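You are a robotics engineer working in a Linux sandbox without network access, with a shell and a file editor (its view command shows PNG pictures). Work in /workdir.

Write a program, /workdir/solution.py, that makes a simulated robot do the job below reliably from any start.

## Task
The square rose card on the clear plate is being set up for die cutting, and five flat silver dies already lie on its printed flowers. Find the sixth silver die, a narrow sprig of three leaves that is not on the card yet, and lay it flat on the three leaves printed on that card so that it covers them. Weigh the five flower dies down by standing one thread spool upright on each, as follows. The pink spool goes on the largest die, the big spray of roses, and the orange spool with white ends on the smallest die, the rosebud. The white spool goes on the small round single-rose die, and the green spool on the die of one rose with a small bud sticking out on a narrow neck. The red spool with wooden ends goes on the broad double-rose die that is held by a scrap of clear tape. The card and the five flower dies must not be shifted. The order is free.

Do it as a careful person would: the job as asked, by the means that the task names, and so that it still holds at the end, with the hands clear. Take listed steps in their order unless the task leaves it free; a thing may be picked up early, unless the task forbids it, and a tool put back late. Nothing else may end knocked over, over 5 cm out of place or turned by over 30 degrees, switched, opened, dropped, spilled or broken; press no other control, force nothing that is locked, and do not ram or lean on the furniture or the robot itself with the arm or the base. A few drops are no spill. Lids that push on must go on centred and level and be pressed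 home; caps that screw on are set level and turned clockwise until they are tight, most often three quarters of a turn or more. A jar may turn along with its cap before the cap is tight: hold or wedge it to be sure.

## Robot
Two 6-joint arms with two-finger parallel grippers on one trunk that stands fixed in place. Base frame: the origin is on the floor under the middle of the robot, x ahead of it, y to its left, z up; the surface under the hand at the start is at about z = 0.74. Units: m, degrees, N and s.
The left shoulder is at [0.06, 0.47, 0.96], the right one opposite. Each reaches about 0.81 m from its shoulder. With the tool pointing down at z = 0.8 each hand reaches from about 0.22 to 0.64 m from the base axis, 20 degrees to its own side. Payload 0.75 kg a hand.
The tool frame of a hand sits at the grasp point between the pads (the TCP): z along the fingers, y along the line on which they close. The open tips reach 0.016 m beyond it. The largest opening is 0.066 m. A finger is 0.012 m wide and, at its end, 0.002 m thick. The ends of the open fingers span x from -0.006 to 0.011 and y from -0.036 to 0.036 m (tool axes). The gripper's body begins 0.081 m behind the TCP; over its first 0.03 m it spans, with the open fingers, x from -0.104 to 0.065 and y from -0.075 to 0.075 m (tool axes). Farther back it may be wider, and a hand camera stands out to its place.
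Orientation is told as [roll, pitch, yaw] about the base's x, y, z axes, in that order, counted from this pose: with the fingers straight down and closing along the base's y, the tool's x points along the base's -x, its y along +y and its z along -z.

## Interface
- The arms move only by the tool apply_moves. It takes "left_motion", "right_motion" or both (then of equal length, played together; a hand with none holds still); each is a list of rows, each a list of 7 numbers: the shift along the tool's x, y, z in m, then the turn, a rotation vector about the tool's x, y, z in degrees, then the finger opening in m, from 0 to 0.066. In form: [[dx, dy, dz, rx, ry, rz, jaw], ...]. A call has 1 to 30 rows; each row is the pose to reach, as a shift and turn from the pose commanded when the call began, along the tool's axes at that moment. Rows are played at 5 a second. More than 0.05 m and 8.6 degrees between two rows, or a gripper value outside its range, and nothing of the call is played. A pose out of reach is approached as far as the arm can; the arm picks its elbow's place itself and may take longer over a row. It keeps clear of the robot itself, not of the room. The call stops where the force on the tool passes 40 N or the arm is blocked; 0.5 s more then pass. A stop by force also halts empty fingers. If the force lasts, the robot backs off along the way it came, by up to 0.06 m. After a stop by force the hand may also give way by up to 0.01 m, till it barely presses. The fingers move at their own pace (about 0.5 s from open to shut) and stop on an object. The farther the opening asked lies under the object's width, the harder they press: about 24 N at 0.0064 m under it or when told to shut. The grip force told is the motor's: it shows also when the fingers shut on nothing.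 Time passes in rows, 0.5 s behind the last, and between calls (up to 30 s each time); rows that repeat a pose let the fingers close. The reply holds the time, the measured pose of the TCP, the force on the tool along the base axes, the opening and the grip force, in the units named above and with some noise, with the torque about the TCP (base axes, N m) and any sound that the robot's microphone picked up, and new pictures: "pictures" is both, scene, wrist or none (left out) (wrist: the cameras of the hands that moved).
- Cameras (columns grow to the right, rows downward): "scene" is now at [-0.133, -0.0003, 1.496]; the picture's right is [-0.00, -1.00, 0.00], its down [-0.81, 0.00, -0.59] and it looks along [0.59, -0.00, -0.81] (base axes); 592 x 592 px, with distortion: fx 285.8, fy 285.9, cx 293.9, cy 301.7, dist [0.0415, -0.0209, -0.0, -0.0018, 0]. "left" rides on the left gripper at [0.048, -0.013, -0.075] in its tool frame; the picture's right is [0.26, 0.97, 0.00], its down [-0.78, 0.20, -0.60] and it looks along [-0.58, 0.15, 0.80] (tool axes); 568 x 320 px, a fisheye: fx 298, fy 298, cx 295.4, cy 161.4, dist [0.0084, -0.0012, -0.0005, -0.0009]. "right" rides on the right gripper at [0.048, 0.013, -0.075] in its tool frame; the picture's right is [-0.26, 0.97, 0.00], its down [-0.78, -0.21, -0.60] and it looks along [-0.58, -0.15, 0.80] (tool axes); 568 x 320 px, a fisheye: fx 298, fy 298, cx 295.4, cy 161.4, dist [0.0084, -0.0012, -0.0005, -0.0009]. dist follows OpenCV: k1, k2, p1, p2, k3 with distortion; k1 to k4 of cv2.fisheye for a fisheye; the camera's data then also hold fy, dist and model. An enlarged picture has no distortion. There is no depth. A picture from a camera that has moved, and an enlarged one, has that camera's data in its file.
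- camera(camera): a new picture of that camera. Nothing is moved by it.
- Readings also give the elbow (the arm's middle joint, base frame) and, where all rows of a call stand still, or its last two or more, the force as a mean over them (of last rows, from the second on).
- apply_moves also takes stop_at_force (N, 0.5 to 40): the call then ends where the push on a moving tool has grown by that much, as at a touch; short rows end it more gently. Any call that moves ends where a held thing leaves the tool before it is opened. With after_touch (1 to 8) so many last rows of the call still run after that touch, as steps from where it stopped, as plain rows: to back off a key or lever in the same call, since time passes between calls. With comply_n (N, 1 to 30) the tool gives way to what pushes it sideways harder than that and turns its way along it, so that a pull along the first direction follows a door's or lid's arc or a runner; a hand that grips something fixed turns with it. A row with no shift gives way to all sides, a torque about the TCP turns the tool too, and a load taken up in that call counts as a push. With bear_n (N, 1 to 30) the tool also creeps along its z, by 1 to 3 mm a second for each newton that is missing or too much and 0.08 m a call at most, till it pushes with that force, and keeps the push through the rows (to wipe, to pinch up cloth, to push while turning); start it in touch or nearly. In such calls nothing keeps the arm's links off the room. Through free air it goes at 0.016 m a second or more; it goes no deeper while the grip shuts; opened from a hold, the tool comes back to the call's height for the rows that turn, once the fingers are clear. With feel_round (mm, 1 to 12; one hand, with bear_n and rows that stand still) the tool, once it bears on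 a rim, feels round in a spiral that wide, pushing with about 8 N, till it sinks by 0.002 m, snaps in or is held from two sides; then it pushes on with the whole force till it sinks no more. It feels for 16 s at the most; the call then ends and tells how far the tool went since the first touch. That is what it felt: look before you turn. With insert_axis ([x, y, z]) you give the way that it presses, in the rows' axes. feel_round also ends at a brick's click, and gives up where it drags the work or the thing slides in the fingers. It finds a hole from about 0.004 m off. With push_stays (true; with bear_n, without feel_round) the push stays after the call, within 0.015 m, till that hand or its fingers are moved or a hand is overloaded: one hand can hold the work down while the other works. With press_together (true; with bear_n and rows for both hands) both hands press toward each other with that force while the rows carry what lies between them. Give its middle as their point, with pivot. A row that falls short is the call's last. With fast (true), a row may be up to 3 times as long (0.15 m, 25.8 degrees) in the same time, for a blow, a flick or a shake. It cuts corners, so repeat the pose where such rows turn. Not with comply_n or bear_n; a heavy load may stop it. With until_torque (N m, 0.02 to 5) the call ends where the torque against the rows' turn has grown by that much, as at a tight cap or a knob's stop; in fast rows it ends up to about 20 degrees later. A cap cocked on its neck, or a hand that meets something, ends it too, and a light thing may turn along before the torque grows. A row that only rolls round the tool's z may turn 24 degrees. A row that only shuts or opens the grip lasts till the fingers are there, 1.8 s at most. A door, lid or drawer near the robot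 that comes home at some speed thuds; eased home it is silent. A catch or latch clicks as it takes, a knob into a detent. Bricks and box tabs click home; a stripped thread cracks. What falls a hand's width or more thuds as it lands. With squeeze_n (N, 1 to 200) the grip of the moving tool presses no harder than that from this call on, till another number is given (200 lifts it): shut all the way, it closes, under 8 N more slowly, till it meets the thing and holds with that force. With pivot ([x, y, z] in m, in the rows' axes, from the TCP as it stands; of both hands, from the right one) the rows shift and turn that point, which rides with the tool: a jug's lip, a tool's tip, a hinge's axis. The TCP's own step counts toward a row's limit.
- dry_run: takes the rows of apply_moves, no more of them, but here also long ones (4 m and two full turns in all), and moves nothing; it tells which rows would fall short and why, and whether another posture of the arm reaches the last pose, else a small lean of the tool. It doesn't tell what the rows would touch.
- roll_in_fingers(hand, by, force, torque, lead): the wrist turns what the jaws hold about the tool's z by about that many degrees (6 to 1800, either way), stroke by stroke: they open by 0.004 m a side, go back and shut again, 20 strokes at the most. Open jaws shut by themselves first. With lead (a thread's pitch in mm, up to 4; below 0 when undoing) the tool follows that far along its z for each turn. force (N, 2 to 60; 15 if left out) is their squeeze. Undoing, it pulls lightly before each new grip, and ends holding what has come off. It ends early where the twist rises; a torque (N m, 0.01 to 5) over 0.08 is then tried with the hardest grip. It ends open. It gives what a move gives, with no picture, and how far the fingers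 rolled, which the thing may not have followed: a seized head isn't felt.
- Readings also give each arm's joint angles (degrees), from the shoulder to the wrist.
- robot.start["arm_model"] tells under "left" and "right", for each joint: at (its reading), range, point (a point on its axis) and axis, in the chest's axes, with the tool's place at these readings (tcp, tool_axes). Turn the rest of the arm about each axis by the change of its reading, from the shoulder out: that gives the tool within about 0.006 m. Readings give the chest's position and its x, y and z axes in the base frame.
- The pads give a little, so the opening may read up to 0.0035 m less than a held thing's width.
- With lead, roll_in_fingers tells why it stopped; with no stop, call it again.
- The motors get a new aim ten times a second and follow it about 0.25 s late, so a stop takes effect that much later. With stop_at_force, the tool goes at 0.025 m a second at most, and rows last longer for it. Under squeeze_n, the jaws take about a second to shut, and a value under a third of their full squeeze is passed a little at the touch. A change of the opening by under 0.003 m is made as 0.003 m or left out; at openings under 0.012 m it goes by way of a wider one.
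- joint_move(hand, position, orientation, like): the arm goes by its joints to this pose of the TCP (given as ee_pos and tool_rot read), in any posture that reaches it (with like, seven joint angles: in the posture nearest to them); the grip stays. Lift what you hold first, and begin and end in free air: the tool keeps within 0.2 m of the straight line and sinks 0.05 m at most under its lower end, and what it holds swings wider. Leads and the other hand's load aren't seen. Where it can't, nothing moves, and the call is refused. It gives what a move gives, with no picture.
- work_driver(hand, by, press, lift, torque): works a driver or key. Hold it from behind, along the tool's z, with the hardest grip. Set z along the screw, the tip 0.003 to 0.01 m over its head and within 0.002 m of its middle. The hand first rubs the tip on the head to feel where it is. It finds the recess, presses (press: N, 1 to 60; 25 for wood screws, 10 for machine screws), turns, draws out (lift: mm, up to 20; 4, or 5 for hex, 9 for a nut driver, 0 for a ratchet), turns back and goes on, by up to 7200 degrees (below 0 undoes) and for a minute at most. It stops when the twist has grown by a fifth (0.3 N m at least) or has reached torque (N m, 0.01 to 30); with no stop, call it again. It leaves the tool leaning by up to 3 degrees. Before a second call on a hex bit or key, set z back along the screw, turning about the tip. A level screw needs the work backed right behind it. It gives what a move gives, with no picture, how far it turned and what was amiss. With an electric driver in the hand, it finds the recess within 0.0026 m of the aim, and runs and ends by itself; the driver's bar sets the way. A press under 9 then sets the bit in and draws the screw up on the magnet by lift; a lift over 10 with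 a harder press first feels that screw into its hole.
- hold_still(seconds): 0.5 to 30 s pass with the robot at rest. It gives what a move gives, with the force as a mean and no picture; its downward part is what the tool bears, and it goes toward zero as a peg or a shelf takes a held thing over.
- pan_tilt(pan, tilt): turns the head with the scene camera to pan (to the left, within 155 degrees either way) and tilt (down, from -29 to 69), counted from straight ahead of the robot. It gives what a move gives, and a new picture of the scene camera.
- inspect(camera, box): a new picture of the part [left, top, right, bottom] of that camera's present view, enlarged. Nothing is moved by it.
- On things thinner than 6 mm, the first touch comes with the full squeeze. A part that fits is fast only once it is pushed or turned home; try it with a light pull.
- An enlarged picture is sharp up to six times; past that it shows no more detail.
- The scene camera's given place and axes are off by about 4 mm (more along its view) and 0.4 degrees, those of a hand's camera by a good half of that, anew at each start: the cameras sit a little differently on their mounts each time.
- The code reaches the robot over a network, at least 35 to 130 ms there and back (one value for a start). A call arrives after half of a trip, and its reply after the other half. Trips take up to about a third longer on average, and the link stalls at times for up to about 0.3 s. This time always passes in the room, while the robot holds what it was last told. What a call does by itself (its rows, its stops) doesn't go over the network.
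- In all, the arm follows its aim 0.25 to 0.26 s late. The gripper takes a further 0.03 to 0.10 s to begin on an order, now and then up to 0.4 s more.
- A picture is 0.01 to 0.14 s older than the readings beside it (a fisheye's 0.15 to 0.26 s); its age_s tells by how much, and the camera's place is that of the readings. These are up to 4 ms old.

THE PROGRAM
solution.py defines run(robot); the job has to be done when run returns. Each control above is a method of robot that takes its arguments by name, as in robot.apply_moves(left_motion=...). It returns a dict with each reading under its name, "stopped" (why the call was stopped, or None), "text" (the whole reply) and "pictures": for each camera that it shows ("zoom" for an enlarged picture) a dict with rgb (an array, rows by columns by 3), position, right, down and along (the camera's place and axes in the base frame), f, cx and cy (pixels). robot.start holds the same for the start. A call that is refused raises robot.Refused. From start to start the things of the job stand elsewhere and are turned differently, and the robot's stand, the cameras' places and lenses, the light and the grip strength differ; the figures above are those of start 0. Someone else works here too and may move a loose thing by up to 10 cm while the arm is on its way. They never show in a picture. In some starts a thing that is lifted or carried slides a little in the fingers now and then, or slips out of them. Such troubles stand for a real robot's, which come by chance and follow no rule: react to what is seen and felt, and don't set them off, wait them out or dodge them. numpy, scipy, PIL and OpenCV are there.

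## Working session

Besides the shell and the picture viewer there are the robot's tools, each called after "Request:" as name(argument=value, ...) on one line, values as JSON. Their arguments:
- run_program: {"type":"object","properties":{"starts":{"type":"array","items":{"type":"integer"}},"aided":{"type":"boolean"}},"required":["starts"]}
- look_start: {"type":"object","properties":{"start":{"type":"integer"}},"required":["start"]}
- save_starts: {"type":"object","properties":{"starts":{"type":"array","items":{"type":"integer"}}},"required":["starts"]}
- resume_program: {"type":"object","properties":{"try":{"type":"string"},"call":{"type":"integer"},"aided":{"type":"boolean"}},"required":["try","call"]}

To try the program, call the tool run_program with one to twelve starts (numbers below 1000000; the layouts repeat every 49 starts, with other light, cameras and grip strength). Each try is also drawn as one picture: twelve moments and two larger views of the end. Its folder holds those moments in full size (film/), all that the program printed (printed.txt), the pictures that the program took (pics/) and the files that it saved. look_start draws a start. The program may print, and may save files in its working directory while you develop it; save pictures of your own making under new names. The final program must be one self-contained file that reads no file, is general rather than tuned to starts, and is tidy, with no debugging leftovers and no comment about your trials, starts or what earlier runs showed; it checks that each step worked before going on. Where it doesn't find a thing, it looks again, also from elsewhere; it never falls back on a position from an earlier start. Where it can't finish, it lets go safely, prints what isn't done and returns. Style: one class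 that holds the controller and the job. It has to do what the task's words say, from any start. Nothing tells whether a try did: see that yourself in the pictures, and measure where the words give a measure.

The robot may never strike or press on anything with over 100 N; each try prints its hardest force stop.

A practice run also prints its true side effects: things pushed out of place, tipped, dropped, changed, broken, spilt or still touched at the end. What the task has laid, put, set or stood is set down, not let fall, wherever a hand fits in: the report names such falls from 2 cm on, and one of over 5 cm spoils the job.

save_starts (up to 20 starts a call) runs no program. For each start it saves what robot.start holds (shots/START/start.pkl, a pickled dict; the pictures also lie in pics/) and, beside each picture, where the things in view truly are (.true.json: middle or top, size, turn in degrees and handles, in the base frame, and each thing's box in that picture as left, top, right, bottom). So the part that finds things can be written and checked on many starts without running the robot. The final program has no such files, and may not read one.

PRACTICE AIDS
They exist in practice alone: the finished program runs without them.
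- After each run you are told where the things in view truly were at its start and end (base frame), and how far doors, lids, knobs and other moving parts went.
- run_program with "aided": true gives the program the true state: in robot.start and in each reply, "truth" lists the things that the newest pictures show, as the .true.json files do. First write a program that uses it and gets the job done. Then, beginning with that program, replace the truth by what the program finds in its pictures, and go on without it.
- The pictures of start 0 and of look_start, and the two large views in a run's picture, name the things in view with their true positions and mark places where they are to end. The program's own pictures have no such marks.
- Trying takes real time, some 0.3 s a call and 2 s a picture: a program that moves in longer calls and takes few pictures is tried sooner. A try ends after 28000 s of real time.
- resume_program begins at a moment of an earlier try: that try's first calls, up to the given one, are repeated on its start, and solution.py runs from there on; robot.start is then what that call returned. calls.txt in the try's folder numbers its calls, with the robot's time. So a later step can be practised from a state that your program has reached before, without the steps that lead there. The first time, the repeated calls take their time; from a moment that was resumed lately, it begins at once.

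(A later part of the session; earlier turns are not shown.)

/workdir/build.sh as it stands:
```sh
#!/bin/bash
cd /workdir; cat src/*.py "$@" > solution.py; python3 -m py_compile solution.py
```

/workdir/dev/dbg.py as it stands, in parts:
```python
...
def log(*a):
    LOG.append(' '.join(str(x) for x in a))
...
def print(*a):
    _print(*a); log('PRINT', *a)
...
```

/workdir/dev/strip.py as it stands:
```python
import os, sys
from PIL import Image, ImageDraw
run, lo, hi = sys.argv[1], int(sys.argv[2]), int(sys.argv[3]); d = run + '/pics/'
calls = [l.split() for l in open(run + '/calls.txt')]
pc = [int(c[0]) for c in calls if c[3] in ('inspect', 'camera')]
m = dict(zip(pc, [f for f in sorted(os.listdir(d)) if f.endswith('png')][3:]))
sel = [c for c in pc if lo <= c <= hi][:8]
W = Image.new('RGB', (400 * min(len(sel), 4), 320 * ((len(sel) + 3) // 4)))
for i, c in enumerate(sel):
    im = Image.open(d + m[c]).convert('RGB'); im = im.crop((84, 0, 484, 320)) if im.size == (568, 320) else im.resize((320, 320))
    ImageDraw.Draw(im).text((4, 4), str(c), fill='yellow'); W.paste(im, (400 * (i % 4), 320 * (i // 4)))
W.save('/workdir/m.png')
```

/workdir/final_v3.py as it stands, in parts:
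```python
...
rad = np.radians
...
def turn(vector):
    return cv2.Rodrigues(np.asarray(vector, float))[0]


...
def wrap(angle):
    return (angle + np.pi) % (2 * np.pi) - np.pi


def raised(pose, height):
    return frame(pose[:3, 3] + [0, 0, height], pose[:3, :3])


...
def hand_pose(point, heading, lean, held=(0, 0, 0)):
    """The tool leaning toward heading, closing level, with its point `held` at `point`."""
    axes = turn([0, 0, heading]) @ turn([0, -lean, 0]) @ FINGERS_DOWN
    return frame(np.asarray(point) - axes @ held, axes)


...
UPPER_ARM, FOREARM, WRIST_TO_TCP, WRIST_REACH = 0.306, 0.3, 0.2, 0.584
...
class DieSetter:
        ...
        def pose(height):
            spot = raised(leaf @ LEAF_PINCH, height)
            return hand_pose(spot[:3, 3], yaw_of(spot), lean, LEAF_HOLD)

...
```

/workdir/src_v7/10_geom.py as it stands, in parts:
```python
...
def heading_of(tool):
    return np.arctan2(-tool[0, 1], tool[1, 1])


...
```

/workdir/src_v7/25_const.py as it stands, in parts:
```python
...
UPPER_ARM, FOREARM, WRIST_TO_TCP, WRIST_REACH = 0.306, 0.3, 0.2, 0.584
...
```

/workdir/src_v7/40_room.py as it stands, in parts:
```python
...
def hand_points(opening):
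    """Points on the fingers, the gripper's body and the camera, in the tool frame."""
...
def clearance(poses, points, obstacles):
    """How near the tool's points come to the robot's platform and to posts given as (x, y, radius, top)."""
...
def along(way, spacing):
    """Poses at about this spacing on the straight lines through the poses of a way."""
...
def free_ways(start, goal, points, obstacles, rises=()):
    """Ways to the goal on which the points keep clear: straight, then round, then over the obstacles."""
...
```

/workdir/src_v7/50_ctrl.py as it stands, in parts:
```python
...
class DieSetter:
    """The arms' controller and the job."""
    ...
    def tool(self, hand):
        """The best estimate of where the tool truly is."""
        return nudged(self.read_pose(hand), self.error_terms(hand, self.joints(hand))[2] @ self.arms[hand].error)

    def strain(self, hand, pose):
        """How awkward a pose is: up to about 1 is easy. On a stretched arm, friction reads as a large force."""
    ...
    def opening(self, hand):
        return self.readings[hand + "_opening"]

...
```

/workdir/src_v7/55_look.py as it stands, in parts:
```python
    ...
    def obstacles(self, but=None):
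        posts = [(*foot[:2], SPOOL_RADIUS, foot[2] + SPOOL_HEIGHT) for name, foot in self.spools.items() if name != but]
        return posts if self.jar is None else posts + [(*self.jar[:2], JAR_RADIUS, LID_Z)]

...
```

Request:
run_program(starts=[343,346,350,356,361,367,372,377,384,387])

```text
start 343: the program ran to its end; ended at 299 s after 225 calls; force stops 0; side effects: none; picture: runs/082_start343/film.png
truly, at the start (base frame, m): leaf trio die middle [0.521, -0.251, 0.837], turned -90.0 degrees; leaves printed on the pink topper top [0.525, -0.056, 0.746], turned -92.0 degrees; thread spool middle [0.334, 0.247, 0.762], turned 1.0 degrees; rose spray die middle [0.47, 0.021, 0.746], turned -92.0 degrees; thread spool middle [0.329, -0.163, 0.762], turned -43.0 degrees; rose and bud die middle [0.444, -0.038, 0.746], turned -92.0 degrees; thread spool middle [0.329, 0.17, 0.762], turned 46.0 degrees; double rose die middle [0.528, 0.043, 0.746], turned -92.0 degrees; thread spool middle [0.403, 0.25, 0.762], turned 99.0 degrees; single rose die middle [0.54, -0.014, 0.746], turned -92.0 degrees; thread spool middle [0.296, -0.067, 0.762], turned 156.0 degrees; rosebud die middle [0.492, -0.048, 0.746], turned -92.0 degrees; lamp head middle [0.627, 0.163, 1.196], turned to -0.0 degrees (shut 0.0, open 60.0); brown non-stick liner middle [0.474, 0.034, 0.74], turned -90.0 degrees; scored cutting plate middle [0.468, 0.001, 0.744], turned -91.0 degrees; pink rose topper card middle [0.489, 0.001, 0.746], turned -92.0 degrees
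truly, at the end (base frame, m): leaf trio die middle [0.526, -0.056, 0.746], turned -92.0 degrees; leaves printed on the pink topper top [0.525, -0.056, 0.746], turned -92.0 degrees; thread spool middle [0.467, 0.023, 0.768], turned 53.0 degrees; rose spray die middle [0.47, 0.021, 0.746], turned -92.0 degrees; thread spool middle [0.442, -0.042, 0.768], turned -64.0 degrees; rose and bud die middle [0.444, -0.038, 0.746], turned -92.0 degrees; thread spool middle [0.526, 0.043, 0.768], turned 101.0 degrees; double rose die middle [0.528, 0.043, 0.746], turned -92.0 degrees; thread spool middle [0.54, -0.014, 0.768], turned 24.0 degrees; single rose die middle [0.541, -0.014, 0.746], turned -92.0 degrees; thread spool middle [0.491, -0.045, 0.768], turned 120.0 degrees; rosebud die middle [0.492, -0.048, 0.746], turned -92.0 degrees; frosted plastic shim middle [0.341, 0.424, 0.74], turned -52.0 degrees; bead jar lid middle [0.52, -0.25, 0.829], turned -90.0 degrees; bead jar middle [0.52, -0.25, 0.786], turned -90.0 degrees; clear grid ruler middle [0.585, 0.374, 0.741], turned 23.0 degrees
truly, parts that move: lamp head turns from 0 (shut) to 60 (open) degrees: -0 at the start, -0 to -0 on the way, -0 at the end

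start 346: the program ran to its end; ended at 264 s after 204 calls; force stops 0; side effects: none; picture: runs/082_start346/film.png
truly, at the start (base frame, m): leaf trio die middle [0.521, -0.201, 0.837], turned -90.0 degrees; leaves printed on the pink topper top [0.525, -0.006, 0.746], turned -92.0 degrees; thread spool middle [0.334, 0.269, 0.762], turned -31.0 degrees; rose spray die middle [0.47, 0.071, 0.746], turned -92.0 degrees; thread spool middle [0.316, -0.114, 0.762], turned -130.0 degrees; rose and bud die middle [0.444, 0.012, 0.746], turned -92.0 degrees; thread spool middle [0.334, 0.149, 0.762], turned 7.0 degrees; double rose die middle [0.528, 0.093, 0.746], turned -92.0 degrees; thread spool middle [0.452, 0.262, 0.762], turned 8.0 degrees; single rose die middle [0.54, 0.036, 0.746], turned -92.0 degrees; thread spool middle [0.308, 0.052, 0.762], turned 130.0 degrees; rosebud die middle [0.492, 0.002, 0.746], turned -92.0 degrees; lamp head middle [0.627, 0.213, 1.196], turned to -0.0 degrees (shut 0.0, open 60.0); brown non-stick liner middle [0.474, 0.084, 0.74], turned -90.0 degrees; scored cutting plate middle [0.468, 0.051, 0.744], turned -91.0 degrees; pink rose topper card middle [0.489, 0.051, 0.746], turned -92.0 degrees
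truly, at the end (base frame, m): leaf trio die middle [0.524, -0.006, 0.746], turned -92.0 degrees; leaves printed on the pink topper top [0.525, -0.006, 0.746], turned -92.0 degrees; thread spool middle [0.466, 0.073, 0.768], turned 13.0 degrees; rose spray die middle [0.47, 0.071, 0.746], turned -92.0 degrees; thread spool middle [0.442, 0.01, 0.768], turned 177.0 degrees; rose and bud die middle [0.444, 0.012, 0.746], turned -92.0 degrees; thread spool middle [0.526, 0.093, 0.768], turned 29.0 degrees; double rose die middle [0.528, 0.093, 0.746], turned -92.0 degrees; thread spool middle [0.537, 0.037, 0.768], turned 34.0 degrees; single rose die middle [0.54, 0.035, 0.746], turned -92.0 degrees; thread spool middle [0.491, 0.006, 0.768], turned 103.0 degrees; rosebud die middle [0.492, 0.002, 0.746], turned -92.0 degrees; frosted plastic shim middle [0.34, 0.474, 0.74], turned -52.0 degrees; bead jar lid middle [0.52, -0.2, 0.829], turned -90.0 degrees; bead jar middle [0.52, -0.2, 0.786], turned -90.0 degrees; clear grid ruler middle [0.585, 0.424, 0.741], turned 23.0 degrees
truly, parts that move: lamp head turns from 0 (shut) to 60 (open) degrees: -0 at the start, -0 to -0 on the way, -0 at the end; lamp switch turns from -9 (shut) to 9 (open) degrees: 9 at the start, 9 to 9 on the way, 9 at the end
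the pink spool is not where it was seen

start 350: the program ran to its end; ended at 266 s after 203 calls; force stops 0; side effects: none; picture: runs/082_start350/film.png
truly, at the start (base frame, m): leaf trio die middle [0.471, -0.251, 0.837], turned -90.0 degrees; leaves printed on the pink topper top [0.475, -0.056, 0.746], turned -92.0 degrees; thread spool middle [0.283, 0.24, 0.762], turned 115.0 degrees; rose spray die middle [0.42, 0.021, 0.746], turned -92.0 degrees; thread spool middle [0.277, -0.088, 0.762], turned 132.0 degrees; rose and bud die middle [0.394, -0.038, 0.746], turned -92.0 degrees; thread spool middle [0.283, 0.156, 0.762], turned -16.0 degrees; double rose die middle [0.478, 0.043, 0.746], turned -92.0 degrees; thread spool middle [0.344, 0.209, 0.762], turned -29.0 degrees; single rose die middle [0.49, -0.014, 0.746], turned -92.0 degrees; thread spool middle [0.275, -0.02, 0.762], turned -174.0 degrees; rosebud die middle [0.442, -0.048, 0.746], turned -92.0 degrees; bead jar lid middle [0.47, -0.25, 0.829], turned -90.0 degrees; lamp head middle [0.577, 0.163, 1.196], turned to -0.0 degrees (shut 0.0, open 60.0); scored cutting plate middle [0.418, 0.001, 0.744], turned -91.0 degrees; pink rose topper card middle [0.439, 0.001, 0.746], turned -92.0 degrees
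truly, at the end (base frame, m): leaf trio die middle [0.473, -0.057, 0.746], turned -92.0 degrees; thread spool middle [0.419, 0.024, 0.768], turned -179.0 degrees; rose spray die middle [0.42, 0.021, 0.746], turned -92.0 degrees; thread spool middle [0.393, -0.041, 0.768], turned 74.0 degrees; rose and bud die middle [0.394, -0.038, 0.746], turned -92.0 degrees; thread spool middle [0.477, 0.042, 0.768], turned 24.0 degrees; double rose die middle [0.478, 0.043, 0.746], turned -92.0 degrees; thread spool middle [0.489, -0.012, 0.768], turned -85.0 degrees; single rose die middle [0.49, -0.014, 0.746], turned -92.0 degrees; thread spool middle [0.44, -0.045, 0.768], turned 140.0 degrees; rosebud die middle [0.442, -0.048, 0.746], turned -92.0 degrees; bead jar lid middle [0.47, -0.25, 0.829], turned -90.0 degrees; frosted plastic shim middle [0.291, 0.424, 0.74], turned -52.0 degrees; bead jar middle [0.47, -0.25, 0.786], turned -90.0 degrees; clear grid ruler middle [0.535, 0.374, 0.741], turned 23.0 degrees; lamp switch middle [0.611, 0.258, 0.786], turned to 9.0 degrees (shut -9.0, open 9.0)
truly, parts that move: lamp head turns from 0 (shut) to 60 (open) degrees: -0 at the start, -0 to -0 on the way, -0 at the end; lamp switch turns from -9 (shut) to 9 (open) degrees: 9 at the start, 9 to 9 on the way, 9 at the end

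start 356: the program ran to its end; ended at 273 s after 202 calls; force stops 0; side effects: none; picture: runs/082_start356/film.png
truly, at the start (base frame, m): leaf trio die middle [0.471, -0.251, 0.837], turned -90.0 degrees; leaves printed on the pink topper top [0.475, -0.056, 0.746], turned -92.0 degrees; thread spool middle [0.256, 0.239, 0.762], turned -144.0 degrees; rose spray die middle [0.42, 0.021, 0.746], turned -92.0 degrees; thread spool middle [0.274, -0.098, 0.762], turned 121.0 degrees; rose and bud die middle [0.394, -0.038, 0.746], turned -92.0 degrees; thread spool middle [0.273, 0.122, 0.762], turned 111.0 degrees; double rose die middle [0.478, 0.043, 0.746], turned -92.0 degrees; thread spool middle [0.328, 0.206, 0.762], turned 154.0 degrees; single rose die middle [0.49, -0.014, 0.746], turned -92.0 degrees; thread spool middle [0.279, -0.018, 0.762], turned -21.0 degrees; rosebud die middle [0.442, -0.048, 0.746], turned -92.0 degrees; lamp head middle [0.577, 0.163, 1.196], turned to -0.0 degrees (shut 0.0, open 60.0); bead jar lid middle [0.47, -0.25, 0.829], turned -90.0 degrees; scored cutting plate middle [0.418, 0.001, 0.744], turned -91.0 degrees; pink rose topper card middle [0.439, 0.001, 0.746], turned -92.0 degrees
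truly, at the end (base frame, m): leaf trio die middle [0.475, -0.056, 0.746], turned -92.0 degrees; leaves printed on the pink topper top [0.475, -0.056, 0.746], turned -92.0 degrees; thread spool middle [0.416, 0.024, 0.768], turned -65.0 degrees; rose spray die middle [0.42, 0.021, 0.746], turned -92.0 degrees; thread spool middle [0.391, -0.042, 0.768], turned 53.0 degrees; rose and bud die middle [0.394, -0.038, 0.746], turned -92.0 degrees; thread spool middle [0.477, 0.044, 0.768], turned 154.0 degrees; double rose die middle [0.478, 0.043, 0.746], turned -92.0 degrees; thread spool middle [0.49, -0.012, 0.768], turned 90.0 degrees; single rose die middle [0.49, -0.014, 0.746], turned -92.0 degrees; thread spool middle [0.44, -0.047, 0.768], turned -68.0 degrees; rosebud die middle [0.442, -0.048, 0.746], turned -92.0 degrees; bead jar lid middle [0.47, -0.25, 0.829], turned -90.0 degrees; frosted plastic shim middle [0.29, 0.424, 0.74], turned -52.0 degrees; bead jar middle [0.47, -0.25, 0.786], turned -90.0 degrees; clear grid ruler middle [0.535, 0.374, 0.741], turned 23.0 degrees
truly, parts that move: lamp head turns from 0 (shut) to 60 (open) degrees: -0 at the start, -0 to -0 on the way, -0 at the end; lamp switch turns from -9 (shut) to 9 (open) degrees: 9 at the start, 9 to 9 on the way, 9 at the end

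start 361: the program ran to its end; ended at 262 s after 198 calls; force stops 0; side effects: none; picture: runs/082_start361/film.png
truly, at the start (base frame, m): leaf trio die middle [0.521, -0.251, 0.837], turned -90.0 degrees; leaves printed on the pink topper top [0.525, -0.056, 0.746], turned -92.0 degrees; thread spool middle [0.305, 0.242, 0.762], turned 47.0 degrees; rose spray die middle [0.47, 0.021, 0.746], turned -92.0 degrees; thread spool middle [0.375, -0.178, 0.762], turned -5.0 degrees; rose and bud die middle [0.444, -0.038, 0.746], turned -92.0 degrees; thread spool middle [0.315, 0.129, 0.762], turned -57.0 degrees; double rose die middle [0.528, 0.043, 0.746], turned -92.0 degrees; thread spool middle [0.441, 0.226, 0.762], turned 19.0 degrees; single rose die middle [0.54, -0.014, 0.746], turned -92.0 degrees; thread spool middle [0.331, -0.085, 0.762], turned 119.0 degrees; rosebud die middle [0.492, -0.048, 0.746], turned -92.0 degrees; brown non-stick liner middle [0.474, 0.034, 0.74], turned -90.0 degrees; bead jar lid middle [0.52, -0.25, 0.829], turned -90.0 degrees; scored cutting plate middle [0.468, 0.001, 0.744], turned -91.0 degrees; pink rose topper card middle [0.489, 0.001, 0.746], turned -92.0 degrees
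truly, at the end (base frame, m): leaf trio die middle [0.523, -0.056, 0.746], turned -93.0 degrees; thread spool middle [0.466, 0.022, 0.768], turned 112.0 degrees; rose spray die middle [0.47, 0.021, 0.746], turned -92.0 degrees; thread spool middle [0.442, -0.042, 0.768], turned -30.0 degrees; rose and bud die middle [0.444, -0.038, 0.746], turned -92.0 degrees; thread spool middle [0.525, 0.042, 0.768], turned -7.0 degrees; double rose die middle [0.528, 0.043, 0.746], turned -92.0 degrees; thread spool middle [0.538, -0.011, 0.768], turned 67.0 degrees; single rose die middle [0.54, -0.014, 0.746], turned -92.0 degrees; thread spool middle [0.491, -0.044, 0.768], turned 88.0 degrees; rosebud die middle [0.492, -0.048, 0.746], turned -92.0 degrees; frosted plastic shim middle [0.341, 0.424, 0.74], turned -52.0 degrees; bead jar lid middle [0.52, -0.25, 0.829], turned -90.0 degrees; bead jar middle [0.52, -0.25, 0.786], turned -90.0 degrees; clear grid ruler middle [0.585, 0.374, 0.741], turned 23.0 degrees; lamp head middle [0.627, 0.163, 1.196], turned to -0.0 degrees (shut 0.0, open 60.0)
truly, parts that move: lamp switch turns from -9 (shut) to 9 (open) degrees: 9 at the start, 9 to 9 on the way, 9 at the end; lamp head turns from 0 (shut) to 60 (open) degrees: -0 at the start, -0 to -0 on the way, -0 at the end

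start 367: the program ran to its end; ended at 621 s after 366 calls; force stops 0; side effects: none; picture: runs/082_start367/film.png
truly, at the start (base frame, m): leaf trio die middle [0.521, -0.251, 0.837], turned -90.0 degrees; leaves printed on the pink topper top [0.525, -0.056, 0.746], turned -92.0 degrees; thread spool middle [0.294, 0.19, 0.762], turned -104.0 degrees; rose spray die middle [0.47, 0.021, 0.746], turned -92.0 degrees; thread spool middle [0.33, -0.178, 0.762], turned 86.0 degrees; rose and bud die middle [0.444, -0.038, 0.746], turned -92.0 degrees; thread spool middle [0.338, 0.102, 0.762], turned -80.0 degrees; double rose die middle [0.528, 0.043, 0.746], turned -92.0 degrees; thread spool middle [0.358, 0.223, 0.762], turned 76.0 degrees; single rose die middle [0.54, -0.014, 0.746], turned -92.0 degrees; thread spool middle [0.334, -0.079, 0.762], turned -78.0 degrees; rosebud die middle [0.492, -0.048, 0.746], turned -92.0 degrees; bead jar lid middle [0.52, -0.25, 0.829], turned -90.0 degrees; bead jar middle [0.52, -0.25, 0.786], turned -90.0 degrees; scored cutting plate middle [0.468, 0.001, 0.744], turned -91.0 degrees; pink rose topper card middle [0.489, 0.001, 0.746], turned -92.0 degrees
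truly, at the end (base frame, m): leaf trio die middle [0.523, -0.057, 0.746], turned -92.0 degrees; thread spool middle [0.466, 0.021, 0.768], turned -40.0 degrees; rose spray die middle [0.469, 0.021, 0.746], turned -92.0 degrees; thread spool middle [0.443, -0.041, 0.768], turned 56.0 degrees; rose and bud die middle [0.443, -0.039, 0.746], turned -92.0 degrees; thread spool middle [0.527, 0.041, 0.768], turned -29.0 degrees; double rose die middle [0.528, 0.042, 0.746], turned -92.0 degrees; thread spool middle [0.538, -0.014, 0.768], turned 143.0 degrees; single rose die middle [0.539, -0.015, 0.746], turned -92.0 degrees; thread spool middle [0.49, -0.045, 0.768], turned -90.0 degrees; rosebud die middle [0.491, -0.048, 0.746], turned -92.0 degrees; frosted plastic shim middle [0.34, 0.424, 0.74], turned -52.0 degrees; bead jar lid middle [0.52, -0.25, 0.829], turned -90.0 degrees; bead jar middle [0.52, -0.25, 0.786], turned -90.0 degrees; clear grid ruler middle [0.585, 0.374, 0.741], turned 23.0 degrees; lamp switch middle [0.661, 0.257, 0.786], turned to 9.0 degrees (shut -9.0, open 9.0)
truly, parts that move: lamp head turns from 0 (shut) to 60 (open) degrees: -0 at the start, -0 to -0 on the way, -0 at the end; lamp switch turns from -9 (shut) to 9 (open) degrees: 9 at the start, 9 to 9 on the way, 9 at the end
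the right arm was stopped: stopped in row 9 (right hand): the held thing left the tool; the commanded pose is now the measured one

start 372: the program ran to its end; ended at 318 s after 237 calls; force stops 0; side effects: none; picture: runs/082_start372/film.png
truly, at the start (base frame, m): leaf trio die middle [0.521, -0.201, 0.837], turned -90.0 degrees; leaves printed on the pink topper top [0.525, -0.006, 0.746], turned -92.0 degrees; thread spool middle [0.297, 0.275, 0.762], turned 162.0 degrees; rose spray die middle [0.47, 0.071, 0.746], turned -92.0 degrees; thread spool middle [0.342, -0.119, 0.762], turned 80.0 degrees; rose and bud die middle [0.444, 0.012, 0.746], turned -92.0 degrees; thread spool middle [0.296, 0.158, 0.762], turned 153.0 degrees; double rose die middle [0.528, 0.093, 0.746], turned -92.0 degrees; thread spool middle [0.361, 0.28, 0.762], turned -98.0 degrees; single rose die middle [0.54, 0.036, 0.746], turned -92.0 degrees; thread spool middle [0.316, -0.072, 0.762], turned -98.0 degrees; rosebud die middle [0.492, 0.002, 0.746], turned -92.0 degrees; lamp head middle [0.627, 0.213, 1.196], turned to -0.0 degrees (shut 0.0, open 60.0); brown non-stick liner middle [0.474, 0.084, 0.74], turned -90.0 degrees; scored cutting plate middle [0.468, 0.051, 0.744], turned -91.0 degrees; pink rose topper card middle [0.489, 0.051, 0.746], turned -92.0 degrees
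truly, at the end (base frame, m): leaf trio die middle [0.526, -0.006, 0.746], turned -92.0 degrees; thread spool middle [0.466, 0.073, 0.768], turned -144.0 degrees; rose spray die middle [0.47, 0.071, 0.746], turned -92.0 degrees; thread spool middle [0.443, 0.009, 0.768], turned 29.0 degrees; rose and bud die middle [0.444, 0.012, 0.746], turned -92.0 degrees; thread spool middle [0.525, 0.093, 0.768], turned -165.0 degrees; double rose die middle [0.528, 0.093, 0.746], turned -92.0 degrees; thread spool middle [0.539, 0.037, 0.768], turned -57.0 degrees; single rose die middle [0.54, 0.036, 0.746], turned -92.0 degrees; thread spool middle [0.489, 0.006, 0.768], turned -53.0 degrees; rosebud die middle [0.492, 0.002, 0.746], turned -92.0 degrees; frosted plastic shim middle [0.34, 0.474, 0.74], turned -52.0 degrees; bead jar lid middle [0.52, -0.2, 0.829], turned -90.0 degrees; bead jar middle [0.52, -0.2, 0.786], turned -90.0 degrees; clear grid ruler middle [0.585, 0.424, 0.741], turned 23.0 degrees; lamp head middle [0.627, 0.213, 1.196], turned to -0.0 degrees (shut 0.0, open 60.0)
truly, parts that move: lamp head turns from 0 (shut) to 60 (open) degrees: -0 at the start, -0 to -0 on the way, -0 at the end
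there is no free way to carry the load
the white spool is not where it was seen

start 377: the program ran to its end; ended at 423 s after 281 calls; force stops 0; side effects: none; picture: runs/082_start377/film.png
truly, at the start (base frame, m): leaf trio die middle [0.571, -0.201, 0.837], turned -90.0 degrees; leaves printed on the pink topper top [0.575, -0.006, 0.746], turned -92.0 degrees; thread spool middle [0.356, 0.227, 0.762], turned 45.0 degrees; rose spray die middle [0.52, 0.071, 0.746], turned -92.0 degrees; thread spool middle [0.385, -0.113, 0.762], turned -15.0 degrees; rose and bud die middle [0.494, 0.012, 0.746], turned -92.0 degrees; thread spool middle [0.345, 0.123, 0.762], turned -43.0 degrees; double rose die middle [0.578, 0.093, 0.746], turned -92.0 degrees; thread spool middle [0.486, 0.299, 0.762], turned -59.0 degrees; single rose die middle [0.59, 0.036, 0.746], turned -92.0 degrees; thread spool middle [0.382, 0.022, 0.762], turned -74.0 degrees; rosebud die middle [0.542, 0.002, 0.746], turned -92.0 degrees; frosted plastic shim middle [0.39, 0.474, 0.74], turned -52.0 degrees; brown non-stick liner middle [0.524, 0.084, 0.74], turned -90.0 degrees; scored cutting plate middle [0.518, 0.051, 0.744], turned -91.0 degrees; pink rose topper card middle [0.539, 0.051, 0.746], turned -92.0 degrees
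truly, at the end (base frame, m): leaf trio die middle [0.558, -0.205, 0.837], turned -92.0 degrees; thread spool middle [0.517, 0.073, 0.768], turned 83.0 degrees; rose spray die middle [0.52, 0.071, 0.746], turned -92.0 degrees; thread spool middle [0.492, 0.008, 0.768], turned 29.0 degrees; rose and bud die middle [0.494, 0.012, 0.746], turned -92.0 degrees; thread spool middle [0.578, 0.095, 0.768], turned -79.0 degrees; double rose die middle [0.578, 0.093, 0.746], turned -92.0 degrees; thread spool middle [0.588, 0.037, 0.768], turned -17.0 degrees; single rose die middle [0.59, 0.036, 0.746], turned -92.0 degrees; thread spool middle [0.54, 0.005, 0.768], turned -24.0 degrees; rosebud die middle [0.541, 0.002, 0.746], turned -92.0 degrees; frosted plastic shim middle [0.39, 0.474, 0.74], turned -52.0 degrees; bead jar lid middle [0.57, -0.2, 0.829], turned -90.0 degrees; bead jar middle [0.57, -0.2, 0.786], turned -90.0 degrees; clear grid ruler middle [0.635, 0.424, 0.741], turned 23.0 degrees; brown non-stick liner middle [0.524, 0.084, 0.74], turned -90.0 degrees
truly, parts that move: lamp switch turns from -9 (shut) to 9 (open) degrees: 9 at the start, 9 to 9 on the way, 9 at the end
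there is no free way to carry the load
there is no free way to carry the load
there is no free way to carry the load
there is no free way to carry the load
there is no free way to carry the load
there is no free way to carry the load
Not done: the leaf die is not on its print

start 384: the program ran to its end; ended at 284 s after 216 calls; force stops 0; side effects: none; picture: runs/082_start384/film.png
truly, at the start (base frame, m): leaf trio die middle [0.521, -0.251, 0.837], turned -90.0 degrees; leaves printed on the pink topper top [0.525, -0.056, 0.746], turned -92.0 degrees; thread spool middle [0.373, 0.201, 0.762], turned 174.0 degrees; rose spray die middle [0.47, 0.021, 0.746], turned -92.0 degrees; thread spool middle [0.334, -0.113, 0.762], turned -78.0 degrees; rose and bud die middle [0.444, -0.038, 0.746], turned -92.0 degrees; thread spool middle [0.307, 0.07, 0.762], turned 166.0 degrees; double rose die middle [0.528, 0.043, 0.746], turned -92.0 degrees; thread spool middle [0.446, 0.232, 0.762], turned -149.0 degrees; single rose die middle [0.54, -0.014, 0.746], turned -92.0 degrees; thread spool middle [0.297, -0.002, 0.762], turned 79.0 degrees; rosebud die middle [0.492, -0.048, 0.746], turned -92.0 degrees; brown non-stick liner middle [0.474, 0.034, 0.74], turned -90.0 degrees; lamp head middle [0.627, 0.163, 1.196], turned to -0.0 degrees (shut 0.0, open 60.0); scored cutting plate middle [0.468, 0.001, 0.744], turned -91.0 degrees; pink rose topper card middle [0.489, 0.001, 0.746], turned -92.0 degrees
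truly, at the end (base frame, m): leaf trio die middle [0.525, -0.056, 0.746], turned -93.0 degrees; leaves printed on the pink topper top [0.525, -0.056, 0.746], turned -92.0 degrees; thread spool middle [0.466, 0.023, 0.768], turned -163.0 degrees; rose spray die middle [0.47, 0.021, 0.746], turned -92.0 degrees; thread spool middle [0.442, -0.041, 0.768], turned -112.0 degrees; rose and bud die middle [0.444, -0.038, 0.746], turned -92.0 degrees; thread spool middle [0.527, 0.044, 0.768], turned -145.0 degrees; double rose die middle [0.528, 0.043, 0.746], turned -92.0 degrees; thread spool middle [0.539, -0.013, 0.768], turned -106.0 degrees; single rose die middle [0.541, -0.015, 0.746], turned -92.0 degrees; thread spool middle [0.49, -0.044, 0.768], turned 32.0 degrees; rosebud die middle [0.492, -0.048, 0.746], turned -92.0 degrees; frosted plastic shim middle [0.34, 0.424, 0.74], turned -52.0 degrees; bead jar lid middle [0.52, -0.25, 0.829], turned -90.0 degrees; bead jar middle [0.52, -0.25, 0.786], turned -90.0 degrees; clear grid ruler middle [0.585, 0.374, 0.741], turned 23.0 degrees
truly, parts that move: lamp head turns from 0 (shut) to 60 (open) degrees: -0 at the start, -0 to -0 on the way, -0 at the end; lamp switch turns from -9 (shut) to 9 (open) degrees: 9 at the start, 9 to 9 on the way, 9 at the end
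the orange spool is not where it was seen

start 387: the program ran to its end; ended at 272 s after 201 calls; force stops 0; side effects: none; picture: runs/082_start387/film.png
truly, at the start (base frame, m): leaf trio die middle [0.521, -0.201, 0.837], turned -90.0 degrees; leaves printed on the pink topper top [0.525, -0.006, 0.746], turned -92.0 degrees; thread spool middle [0.318, 0.298, 0.762], turned -80.0 degrees; rose spray die middle [0.47, 0.071, 0.746], turned -92.0 degrees; thread spool middle [0.305, -0.129, 0.762], turned 34.0 degrees; rose and bud die middle [0.444, 0.012, 0.746], turned -92.0 degrees; thread spool middle [0.331, 0.142, 0.762], turned 108.0 degrees; double rose die middle [0.528, 0.093, 0.746], turned -92.0 degrees; thread spool middle [0.45, 0.293, 0.762], turned 34.0 degrees; single rose die middle [0.54, 0.036, 0.746], turned -92.0 degrees; thread spool middle [0.311, -0.024, 0.762], turned 37.0 degrees; rosebud die middle [0.492, 0.002, 0.746], turned -92.0 degrees; bead jar lid middle [0.52, -0.2, 0.829], turned -90.0 degrees; brown non-stick liner middle [0.474, 0.084, 0.74], turned -90.0 degrees; bead jar middle [0.52, -0.2, 0.786], turned -90.0 degrees; scored cutting plate middle [0.468, 0.051, 0.744], turned -91.0 degrees
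truly, at the end (base frame, m): leaf trio die middle [0.524, -0.006, 0.746], turned -93.0 degrees; leaves printed on the pink topper top [0.525, -0.006, 0.746], turned -92.0 degrees; thread spool middle [0.466, 0.072, 0.768], turned -89.0 degrees; rose spray die middle [0.47, 0.071, 0.746], turned -92.0 degrees; thread spool middle [0.442, 0.008, 0.768], turned -29.0 degrees; rose and bud die middle [0.444, 0.012, 0.746], turned -92.0 degrees; thread spool middle [0.527, 0.094, 0.768], turned 120.0 degrees; double rose die middle [0.528, 0.093, 0.746], turned -92.0 degrees; thread spool middle [0.539, 0.035, 0.768], turned 67.0 degrees; single rose die middle [0.54, 0.036, 0.746], turned -92.0 degrees; thread spool middle [0.491, 0.005, 0.768], turned 83.0 degrees; rosebud die middle [0.492, 0.002, 0.746], turned -92.0 degrees; frosted plastic shim middle [0.341, 0.474, 0.74], turned -52.0 degrees; bead jar lid middle [0.52, -0.2, 0.829], turned -90.0 degrees; bead jar middle [0.52, -0.2, 0.786], turned -90.0 degrees; clear grid ruler middle [0.585, 0.424, 0.741], turned 23.0 degrees
truly, parts that move: lamp switch turns from -9 (shut) to 9 (open) degrees: 9 at the start, 9 to 9 on the way, 9 at the end
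```

```bash
cd /workdir && cat > dev/carry.py <<'E'

_carry = DieSetter.carry
def _span(self, hand, p): return norm(p[:3, 3] - WRIST_TO_TCP * p[:3, 2] - self.arms[hand].shoulder)
def _c(self, hand, goal, load):
    s = self.tool(hand); pts = np.vstack([hand_points(self.opening(hand)), load])
    log("CARRY", hand, "start", s[:3, 3] * 1000, "h%.0f l%.0f strain %.1f span %.4f" % (np.degrees(heading_of(s)), np.degrees(np.arccos(-s[2, 2])), self.strain(hand, s), _span(self, hand, s)),
        "goal", goal[:3, 3] * 1000, "h%.0f l%.0f strain %.1f span %.4f" % (np.degrees(heading_of(goal)), np.degrees(np.arccos(-goal[2, 2])), self.strain(hand, goal), _span(self, hand, goal)), "shoulder", self.arms[hand].shoulder * 1000)
    try: return _carry(self, hand, goal, load)
    except Trouble:
        ways = list(free_ways(s, goal, pts, self.obstacles(), rises=(0.045, 0.1)))
        log("  ways", len(ways), "clear", clearance([s], pts, self.obstacles()), clearance([goal], pts, self.obstacles()))
        for w in ways[:1] + ways[-2:]: log("   ", [round(self.strain(hand, p), 1) for p in along([s, *w], 0.03)])
        raise
DieSetter.carry = _c
E
./build.sh dev/dbg.py dev/carry.py
```

```text
(no output)
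```

Request:
run_program(starts=[377,372], aided=true)

```text
start 377: the program ran to its end; ended at 273 s after 206 calls; force stops 0; side effects: none; picture: runs/083_start377/film.png
truly, at the start (base frame, m): leaf trio die middle [0.571, -0.201, 0.837], turned -90.0 degrees; leaves printed on the pink topper top [0.575, -0.006, 0.746], turned -92.0 degrees; thread spool middle [0.356, 0.227, 0.762], turned 45.0 degrees; rose spray die middle [0.52, 0.071, 0.746], turned -92.0 degrees; thread spool middle [0.385, -0.113, 0.762], turned -15.0 degrees; rose and bud die middle [0.494, 0.012, 0.746], turned -92.0 degrees; thread spool middle [0.345, 0.123, 0.762], turned -43.0 degrees; double rose die middle [0.578, 0.093, 0.746], turned -92.0 degrees; thread spool middle [0.486, 0.299, 0.762], turned -59.0 degrees; single rose die middle [0.59, 0.036, 0.746], turned -92.0 degrees; thread spool middle [0.382, 0.022, 0.762], turned -74.0 degrees; rosebud die middle [0.542, 0.002, 0.746], turned -92.0 degrees; frosted plastic shim middle [0.39, 0.474, 0.74], turned -52.0 degrees; brown non-stick liner middle [0.524, 0.084, 0.74], turned -90.0 degrees; scored cutting plate middle [0.518, 0.051, 0.744], turned -91.0 degrees; pink rose topper card middle [0.539, 0.051, 0.746], turned -92.0 degrees
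truly, at the end (base frame, m): leaf trio die middle [0.576, -0.006, 0.746], turned -93.0 degrees; thread spool middle [0.516, 0.074, 0.768], turned 93.0 degrees; rose spray die middle [0.52, 0.071, 0.746], turned -92.0 degrees; thread spool middle [0.493, 0.008, 0.768], turned 29.0 degrees; rose and bud die middle [0.494, 0.012, 0.746], turned -92.0 degrees; thread spool middle [0.576, 0.093, 0.768], turned -78.0 degrees; double rose die middle [0.578, 0.093, 0.746], turned -92.0 degrees; thread spool middle [0.589, 0.037, 0.768], turned -16.0 degrees; single rose die middle [0.59, 0.036, 0.746], turned -92.0 degrees; thread spool middle [0.542, 0.006, 0.768], turned -24.0 degrees; rosebud die middle [0.542, 0.002, 0.746], turned -92.0 degrees; frosted plastic shim middle [0.39, 0.474, 0.74], turned -52.0 degrees; bead jar lid middle [0.57, -0.2, 0.829], turned -90.0 degrees; bead jar middle [0.57, -0.2, 0.786], turned -90.0 degrees; clear grid ruler middle [0.635, 0.424, 0.741], turned 23.0 degrees; brown non-stick liner middle [0.524, 0.084, 0.74], turned -90.0 degrees
truly, parts that move: lamp switch turns from -9 (shut) to 9 (open) degrees: 9 at the start, 9 to 9 on the way, 9 at the end

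start 372: the program ran to its end; ended at 270 s after 207 calls; force stops 0; side effects: none; picture: runs/083_start372/film.png
truly, at the start (base frame, m): leaf trio die middle [0.521, -0.201, 0.837], turned -90.0 degrees; leaves printed on the pink topper top [0.525, -0.006, 0.746], turned -92.0 degrees; thread spool middle [0.297, 0.275, 0.762], turned 162.0 degrees; rose spray die middle [0.47, 0.071, 0.746], turned -92.0 degrees; thread spool middle [0.342, -0.119, 0.762], turned 80.0 degrees; rose and bud die middle [0.444, 0.012, 0.746], turned -92.0 degrees; thread spool middle [0.296, 0.158, 0.762], turned 153.0 degrees; double rose die middle [0.528, 0.093, 0.746], turned -92.0 degrees; thread spool middle [0.361, 0.28, 0.762], turned -98.0 degrees; single rose die middle [0.54, 0.036, 0.746], turned -92.0 degrees; thread spool middle [0.316, -0.072, 0.762], turned -98.0 degrees; rosebud die middle [0.492, 0.002, 0.746], turned -92.0 degrees; lamp head middle [0.627, 0.213, 1.196], turned to -0.0 degrees (shut 0.0, open 60.0); brown non-stick liner middle [0.474, 0.084, 0.74], turned -90.0 degrees; scored cutting plate middle [0.468, 0.051, 0.744], turned -91.0 degrees; pink rose topper card middle [0.489, 0.051, 0.746], turned -92.0 degrees
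truly, at the end (base frame, m): leaf trio die middle [0.525, -0.006, 0.746], turned -92.0 degrees; thread spool middle [0.467, 0.073, 0.768], turned -143.0 degrees; rose spray die middle [0.47, 0.071, 0.746], turned -92.0 degrees; thread spool middle [0.442, 0.01, 0.768], turned 31.0 degrees; rose and bud die middle [0.444, 0.012, 0.746], turned -92.0 degrees; thread spool middle [0.527, 0.094, 0.768], turned -162.0 degrees; double rose die middle [0.528, 0.093, 0.746], turned -92.0 degrees; thread spool middle [0.538, 0.035, 0.768], turned -168.0 degrees; single rose die middle [0.54, 0.035, 0.746], turned -92.0 degrees; thread spool middle [0.49, 0.006, 0.768], turned -51.0 degrees; rosebud die middle [0.492, 0.002, 0.746], turned -92.0 degrees; frosted plastic shim middle [0.34, 0.474, 0.74], turned -52.0 degrees; bead jar lid middle [0.52, -0.2, 0.829], turned -90.0 degrees; bead jar middle [0.52, -0.2, 0.786], turned -90.0 degrees; clear grid ruler middle [0.585, 0.424, 0.741], turned 23.0 degrees; lamp head middle [0.627, 0.213, 1.196], turned to -0.0 degrees (shut 0.0, open 60.0)
truly, parts that move: lamp head turns from 0 (shut) to 60 (open) degrees: -0 at the start, -0 to -0 on the way, -0 at the end
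```

```bash
cd /workdir && grep -h "CARRY" runs/083_*/log.txt | cut -c1-220; grep -B12 -m1 CARRY runs/083_start377/log.txt | cut -c1-150; sed -n 20,100p runs/082_start377/calls.txt | awk '{printf "%s:%s ", $1, substr($4,1,3)}'; python dev/strip.py runs/082_start377 30 70
```

```text
CARRY right start [ 485.  -218.5  860.6] h40 l24 strain 0.4 span 0.4221 goal [494.1 -21.  790.2] h39 l23 strain 0.5 span 0.5457 shoulder [  60.  -469.9  959.9]
CARRY left start [362.3 279.2 797. ] h28 l22 strain 2.5 span 0.3260 goal [532.6  46.3 801.9] h-42 l22 strain 0.8 span 0.5609 shoulder [ 60.  470.1 959.9]
CARRY left start [300.7 157.4 794. ] h-92 l14 strain 1.1 span 0.3595 goal [521.7 100.9 801. ] h-49 l14 strain 0.4 span 0.5448 shoulder [ 60.  470.1 959.9]
CARRY left start [318.9 -68.2 791.9] h-74 l22 strain 0.3 span 0.5255 goal [484.5  15.1 801.5] h-27 l22 strain 0.7 span 0.5536 shoulder [ 60.  470.1 959.9]
CARRY left start [301.  271.4 795. ] h-89 l10 strain 1.4 span 0.2919 goal [463.2  79.5 801.4] h-34 l10 strain 0.2 span 0.5287 shoulder [ 60.  470.1 959.9]
CARRY right start [ 341.5 -115.6  794.9] h82 l18 strain 0.9 span 0.4013 goal [438.    5.  800.8] h32 l18 strain 0.6 span 0.5495 shoulder [  60.  -469.9  959.9]
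CARRY right start [ 543.8 -217.9  856.3] h48 l36 strain 1.9 span 0.4405 goal [548.2 -13.5 790.2] h38 l33 strain 1.0 span 0.5605 shoulder [  59.9 -470.2  960. ]
CARRY left start [491.3 312.8 791.8] h-82 l34 strain 3.1 span 0.4160 goal [584.4  55.1 800.7] h-39 l33 strain 0.9 span 0.5584 shoulder [ 59.9 469.8 960. ]
CARRY left start [349.9 131.3 792.7] h-9 l22 strain 1.6 span 0.3909 goal [574.8 108.5 799.5] h-45 l21 strain 0.7 span 0.5573 shoulder [ 59.9 469.8 960. ]
CARRY left start [385.6  34.7 789.8] h-84 l29 strain 1.5 span 0.4623 goal [537.   23.2 799.9] h-33 l29 strain 0.8 span 0.5579 shoulder [ 59.9 469.8 960. ]
CARRY left start [362.5 233.3 794. ] h-78 l14 strain 1.1 span 0.3497 goal [515.9  87.2 800.3] h-30 l14 strain 0.5 span 0.5490 shoulder [ 59.9 469.8 960. ]
CARRY left start [386.4 -99.5 788.2] h-60 l29 strain 0.8 span 0.5598 goal [488.2  24.8 800.3] h-16 l29 strain 1.0 span 0.5343 shoulder [ 59.9 469.8 960. ]
  move c34 t52 r to [ 545.7 -215.5  855.7] miss [ 0.7 -0.3  1.2] h47 l36
   #45 leaf 0.67 n176 d [0.3 0.2 0.2] [-0.   0.5 -0. ] at [ 570.4 -198.4  834.7] yaw 34.4 tilt 0.5
  settle c36 t53 r to [ 545.8 -215.1  850.9] miss [-0.1  0.1 -0.8] h47 l36
  move c37 t55 r to [ 545.8 -215.1  846.9] miss [0.5 0.  1.3] h47 l36
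  settle c38 t56 r to [ 545.8 -215.1  846.9] miss [-0.4  0.5  1. ] h47 l36
      TRUE leaf trio die (0.563, -0.211, 0.837, -84.0, 2)
  grip c39 t58 ('right', 0) 0.0122
      TRUE leaf trio die (0.559, -0.213, 0.848, -83.0, 4)
  move c40 t60 r to [ 543.4 -217.7  858.7] miss [-0.3  0.2  2.4] h47 l36
   #46 leaf 0.76 n142 d [-1.8 -1.   2.1] [-0.3 -3.5  0.8] at [ 566.5 -202.2  846.7] yaw 35.4 tilt 3.5
   #47 leaf 0.76 n141 d [-2.2 -1.1  2.3] [-0.5 -3.4  0.8] at [ 566.1 -202.5  846.9] yaw 35.5 tilt 3.4
  see_held c41 t60 [-16.   -6.2  23.6] [-31.    0.9 -48.2] 0.0122
CARRY right start [ 543.8 -217.9  856.3] h48 l36 strain 1.9 span 0.4405 goal [548.2 -13.5 790.2] h38 l33 strain 1.0 span 0.5605 shoulder [  59.9 -470.
20:app 21:ins 22:app 23:app 24:ins 25:app 26:ins 27:app 28:app 29:app 30:app 31:ins 32:app 33:ins 34:app 35:ins 36:app 37:app 38:app 39:app 40:ins 41:app 42:app 43:app 44:app 45:ins 46:ins 47:ins 48:app 49:ins 50:app 51:ins 52:app 53:ins 54:app 55:app 56:app 57:app 58:app 59:app 60:app 61:ins 62:app 63:app 64:app 65:app 66:ins 67:ins 68:ins 69:app 70:ins 71:app 72:ins 73:app 74:ins 75:app 76:app 77:app 78:app 79:app 80:app 81:app 82:app 83:ins 84:app 85:app 86:app 87:app 88:ins 89:ins 90:ins 91:app 92:ins 93:app 94:ins 95:app 96:ins 97:app 98:app 99:app 100:app 
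```

View /workdir/m.png

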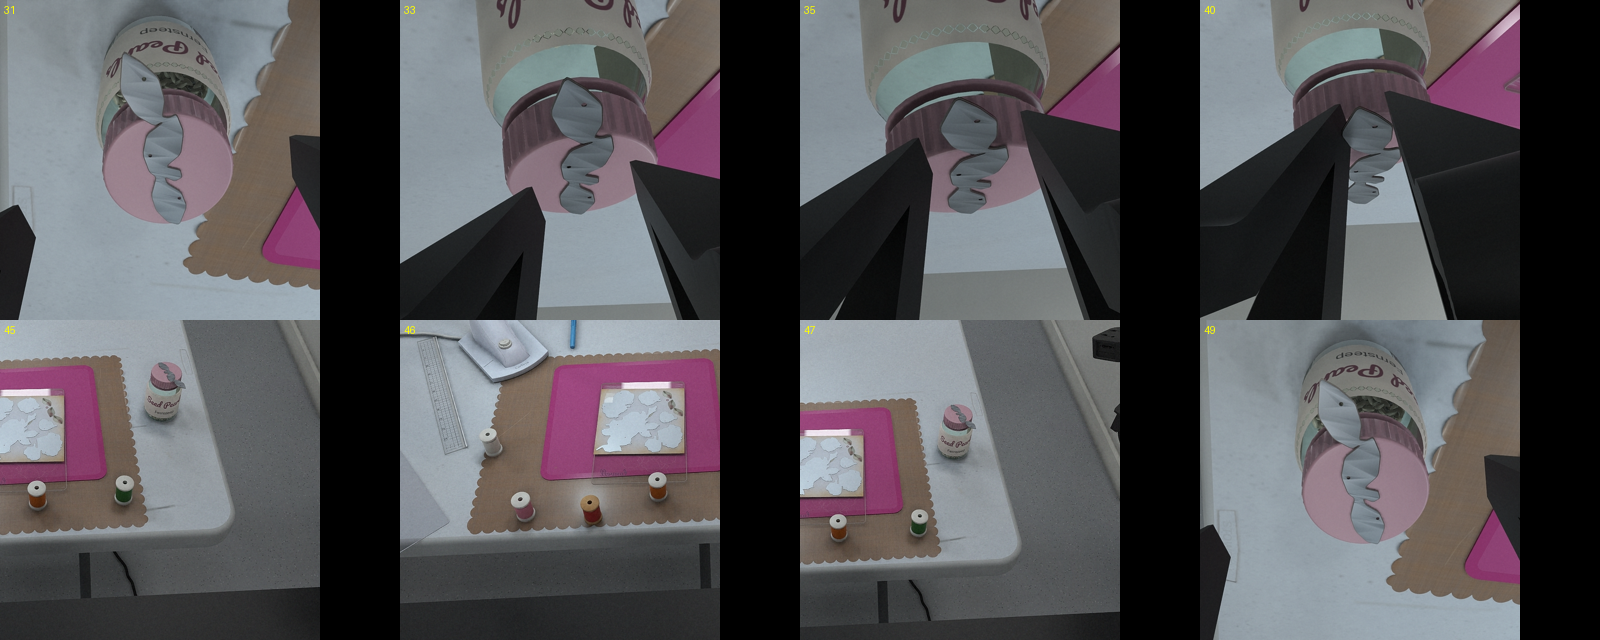

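```bash
cd /workdir && cat > dev/bend.py <<'E'
import importlib.util, numpy as np
s = importlib.util.spec_from_file_location('f', 'final_v3.py'); f = importlib.util.module_from_spec(s); s.loader.exec_module(f)
globals().update(vars(f))
def parts(sh, pose):
    out = pose[:3, 3] - WRIST_TO_TCP * pose[:3, 2] - sh; span, az = norm(out), np.arctan2(out[1], out[0])
    droop = np.arccos((span ** 2 + FOREARM ** 2 - UPPER_ARM ** 2) / (2 * span * FOREARM)) - np.arcsin(out[2] / span)
    a, b, up = pose[:3, 2] @ turn([0, 0, az]) @ turn([0, droop, 0])
    return 'span %.3f bend %.1f roll %.0f spin %.0f' % (span, *np.degrees([np.arccos(a), np.arctan2(b, -up), wrap(heading_of(pose) - az)]))
R, L = np.array([.06, -.47, .96]), np.array([.06, .47, .96])
for lean in (32, 34, 36, 38):
    a = hand_pose([.5438, -.2179, .8563], rad(48), rad(lean)); b = hand_pose([.5482, -.0135, .7902], rad(38), rad(lean - 3))
    print(lean, parts(R, a), '|', parts(R, raised(a, .045)), '|', parts(R, b))
print('372 white', parts(L, hand_pose([.3623, .2792, .797], rad(28), rad(22))), '|', parts(L, hand_pose([.5326, .0463, .8019], rad(-42), rad(22))))
a, b = hand_pose([.3623, .2792, .797], rad(28), rad(22)), hand_pose([.5326, .0463, .8019], rad(-42), rad(22))
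for p in along([a, b], .04): print('   ', parts(L, p))
print('377 white', parts(L, hand_pose([.4913, .3128, .7918], rad(-82), rad(34))))
E
python dev/bend.py; python dev/strip.py runs/082_start372 74 104; sed -n 60,115p runs/082_start372/calls.txt | awk '{printf "%s:%s ", $1, substr($4,1,3)}'
```

```text
32 span 0.453 bend 29.5 roll 27 spin 25 | span 0.461 bend 35.7 roll 23 spin 25 | span 0.572 bend 42.2 roll -4 spin -6
34 span 0.447 bend 27.3 roll 32 spin 26 | span 0.455 bend 33.2 roll 26 spin 26 | span 0.566 bend 38.2 roll -5 spin -6
36 span 0.441 bend 25.2 roll 37 spin 26 | span 0.449 bend 30.9 roll 30 spin 26 | span 0.560 bend 34.4 roll -6 spin -6
38 span 0.436 bend 23.4 roll 43 spin 26 | span 0.444 bend 28.8 roll 34 spin 26 | span 0.554 bend 30.6 roll -7 spin -6
372 white span 0.328 bend 34.8 roll 39 spin 72 | span 0.560 bend 48.2 roll -0 spin -0
    span 0.328 bend 34.8 roll 39 spin 72
    span 0.353 bend 33.9 roll 37 spin 63
    span 0.378 bend 33.0 roll 34 spin 55
    span 0.405 bend 32.6 roll 30 spin 46
    span 0.433 bend 32.8 roll 24 spin 37
    span 0.462 bend 34.0 roll 18 spin 27
    span 0.493 bend 36.7 roll 11 spin 18
    span 0.526 bend 41.2 roll 5 spin 9
    span 0.560 bend 48.2 roll -0 spin -0
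377 white span 0.418 bend 45.3 roll -50 spin -76
60:app 61:app 62:app 63:app 64:app 65:app 66:ins 67:app 68:ins 69:cam 70:app 71:ins 72:cam 73:app 74:app 75:app 76:app 77:app 78:app 79:app 80:ins 81:app 82:app 83:app 84:app 85:ins 86:app 87:app 88:app 89:cam 90:ins 91:app 92:ins 93:ins 94:app 95:app 96:cam 97:app 98:cam 99:cam 100:app 101:cam 102:app 103:cam 104:app 105:cam 106:app 107:ins 108:ins 109:app 110:cam 111:app 112:cam 113:app 114:cam 115:app 
```

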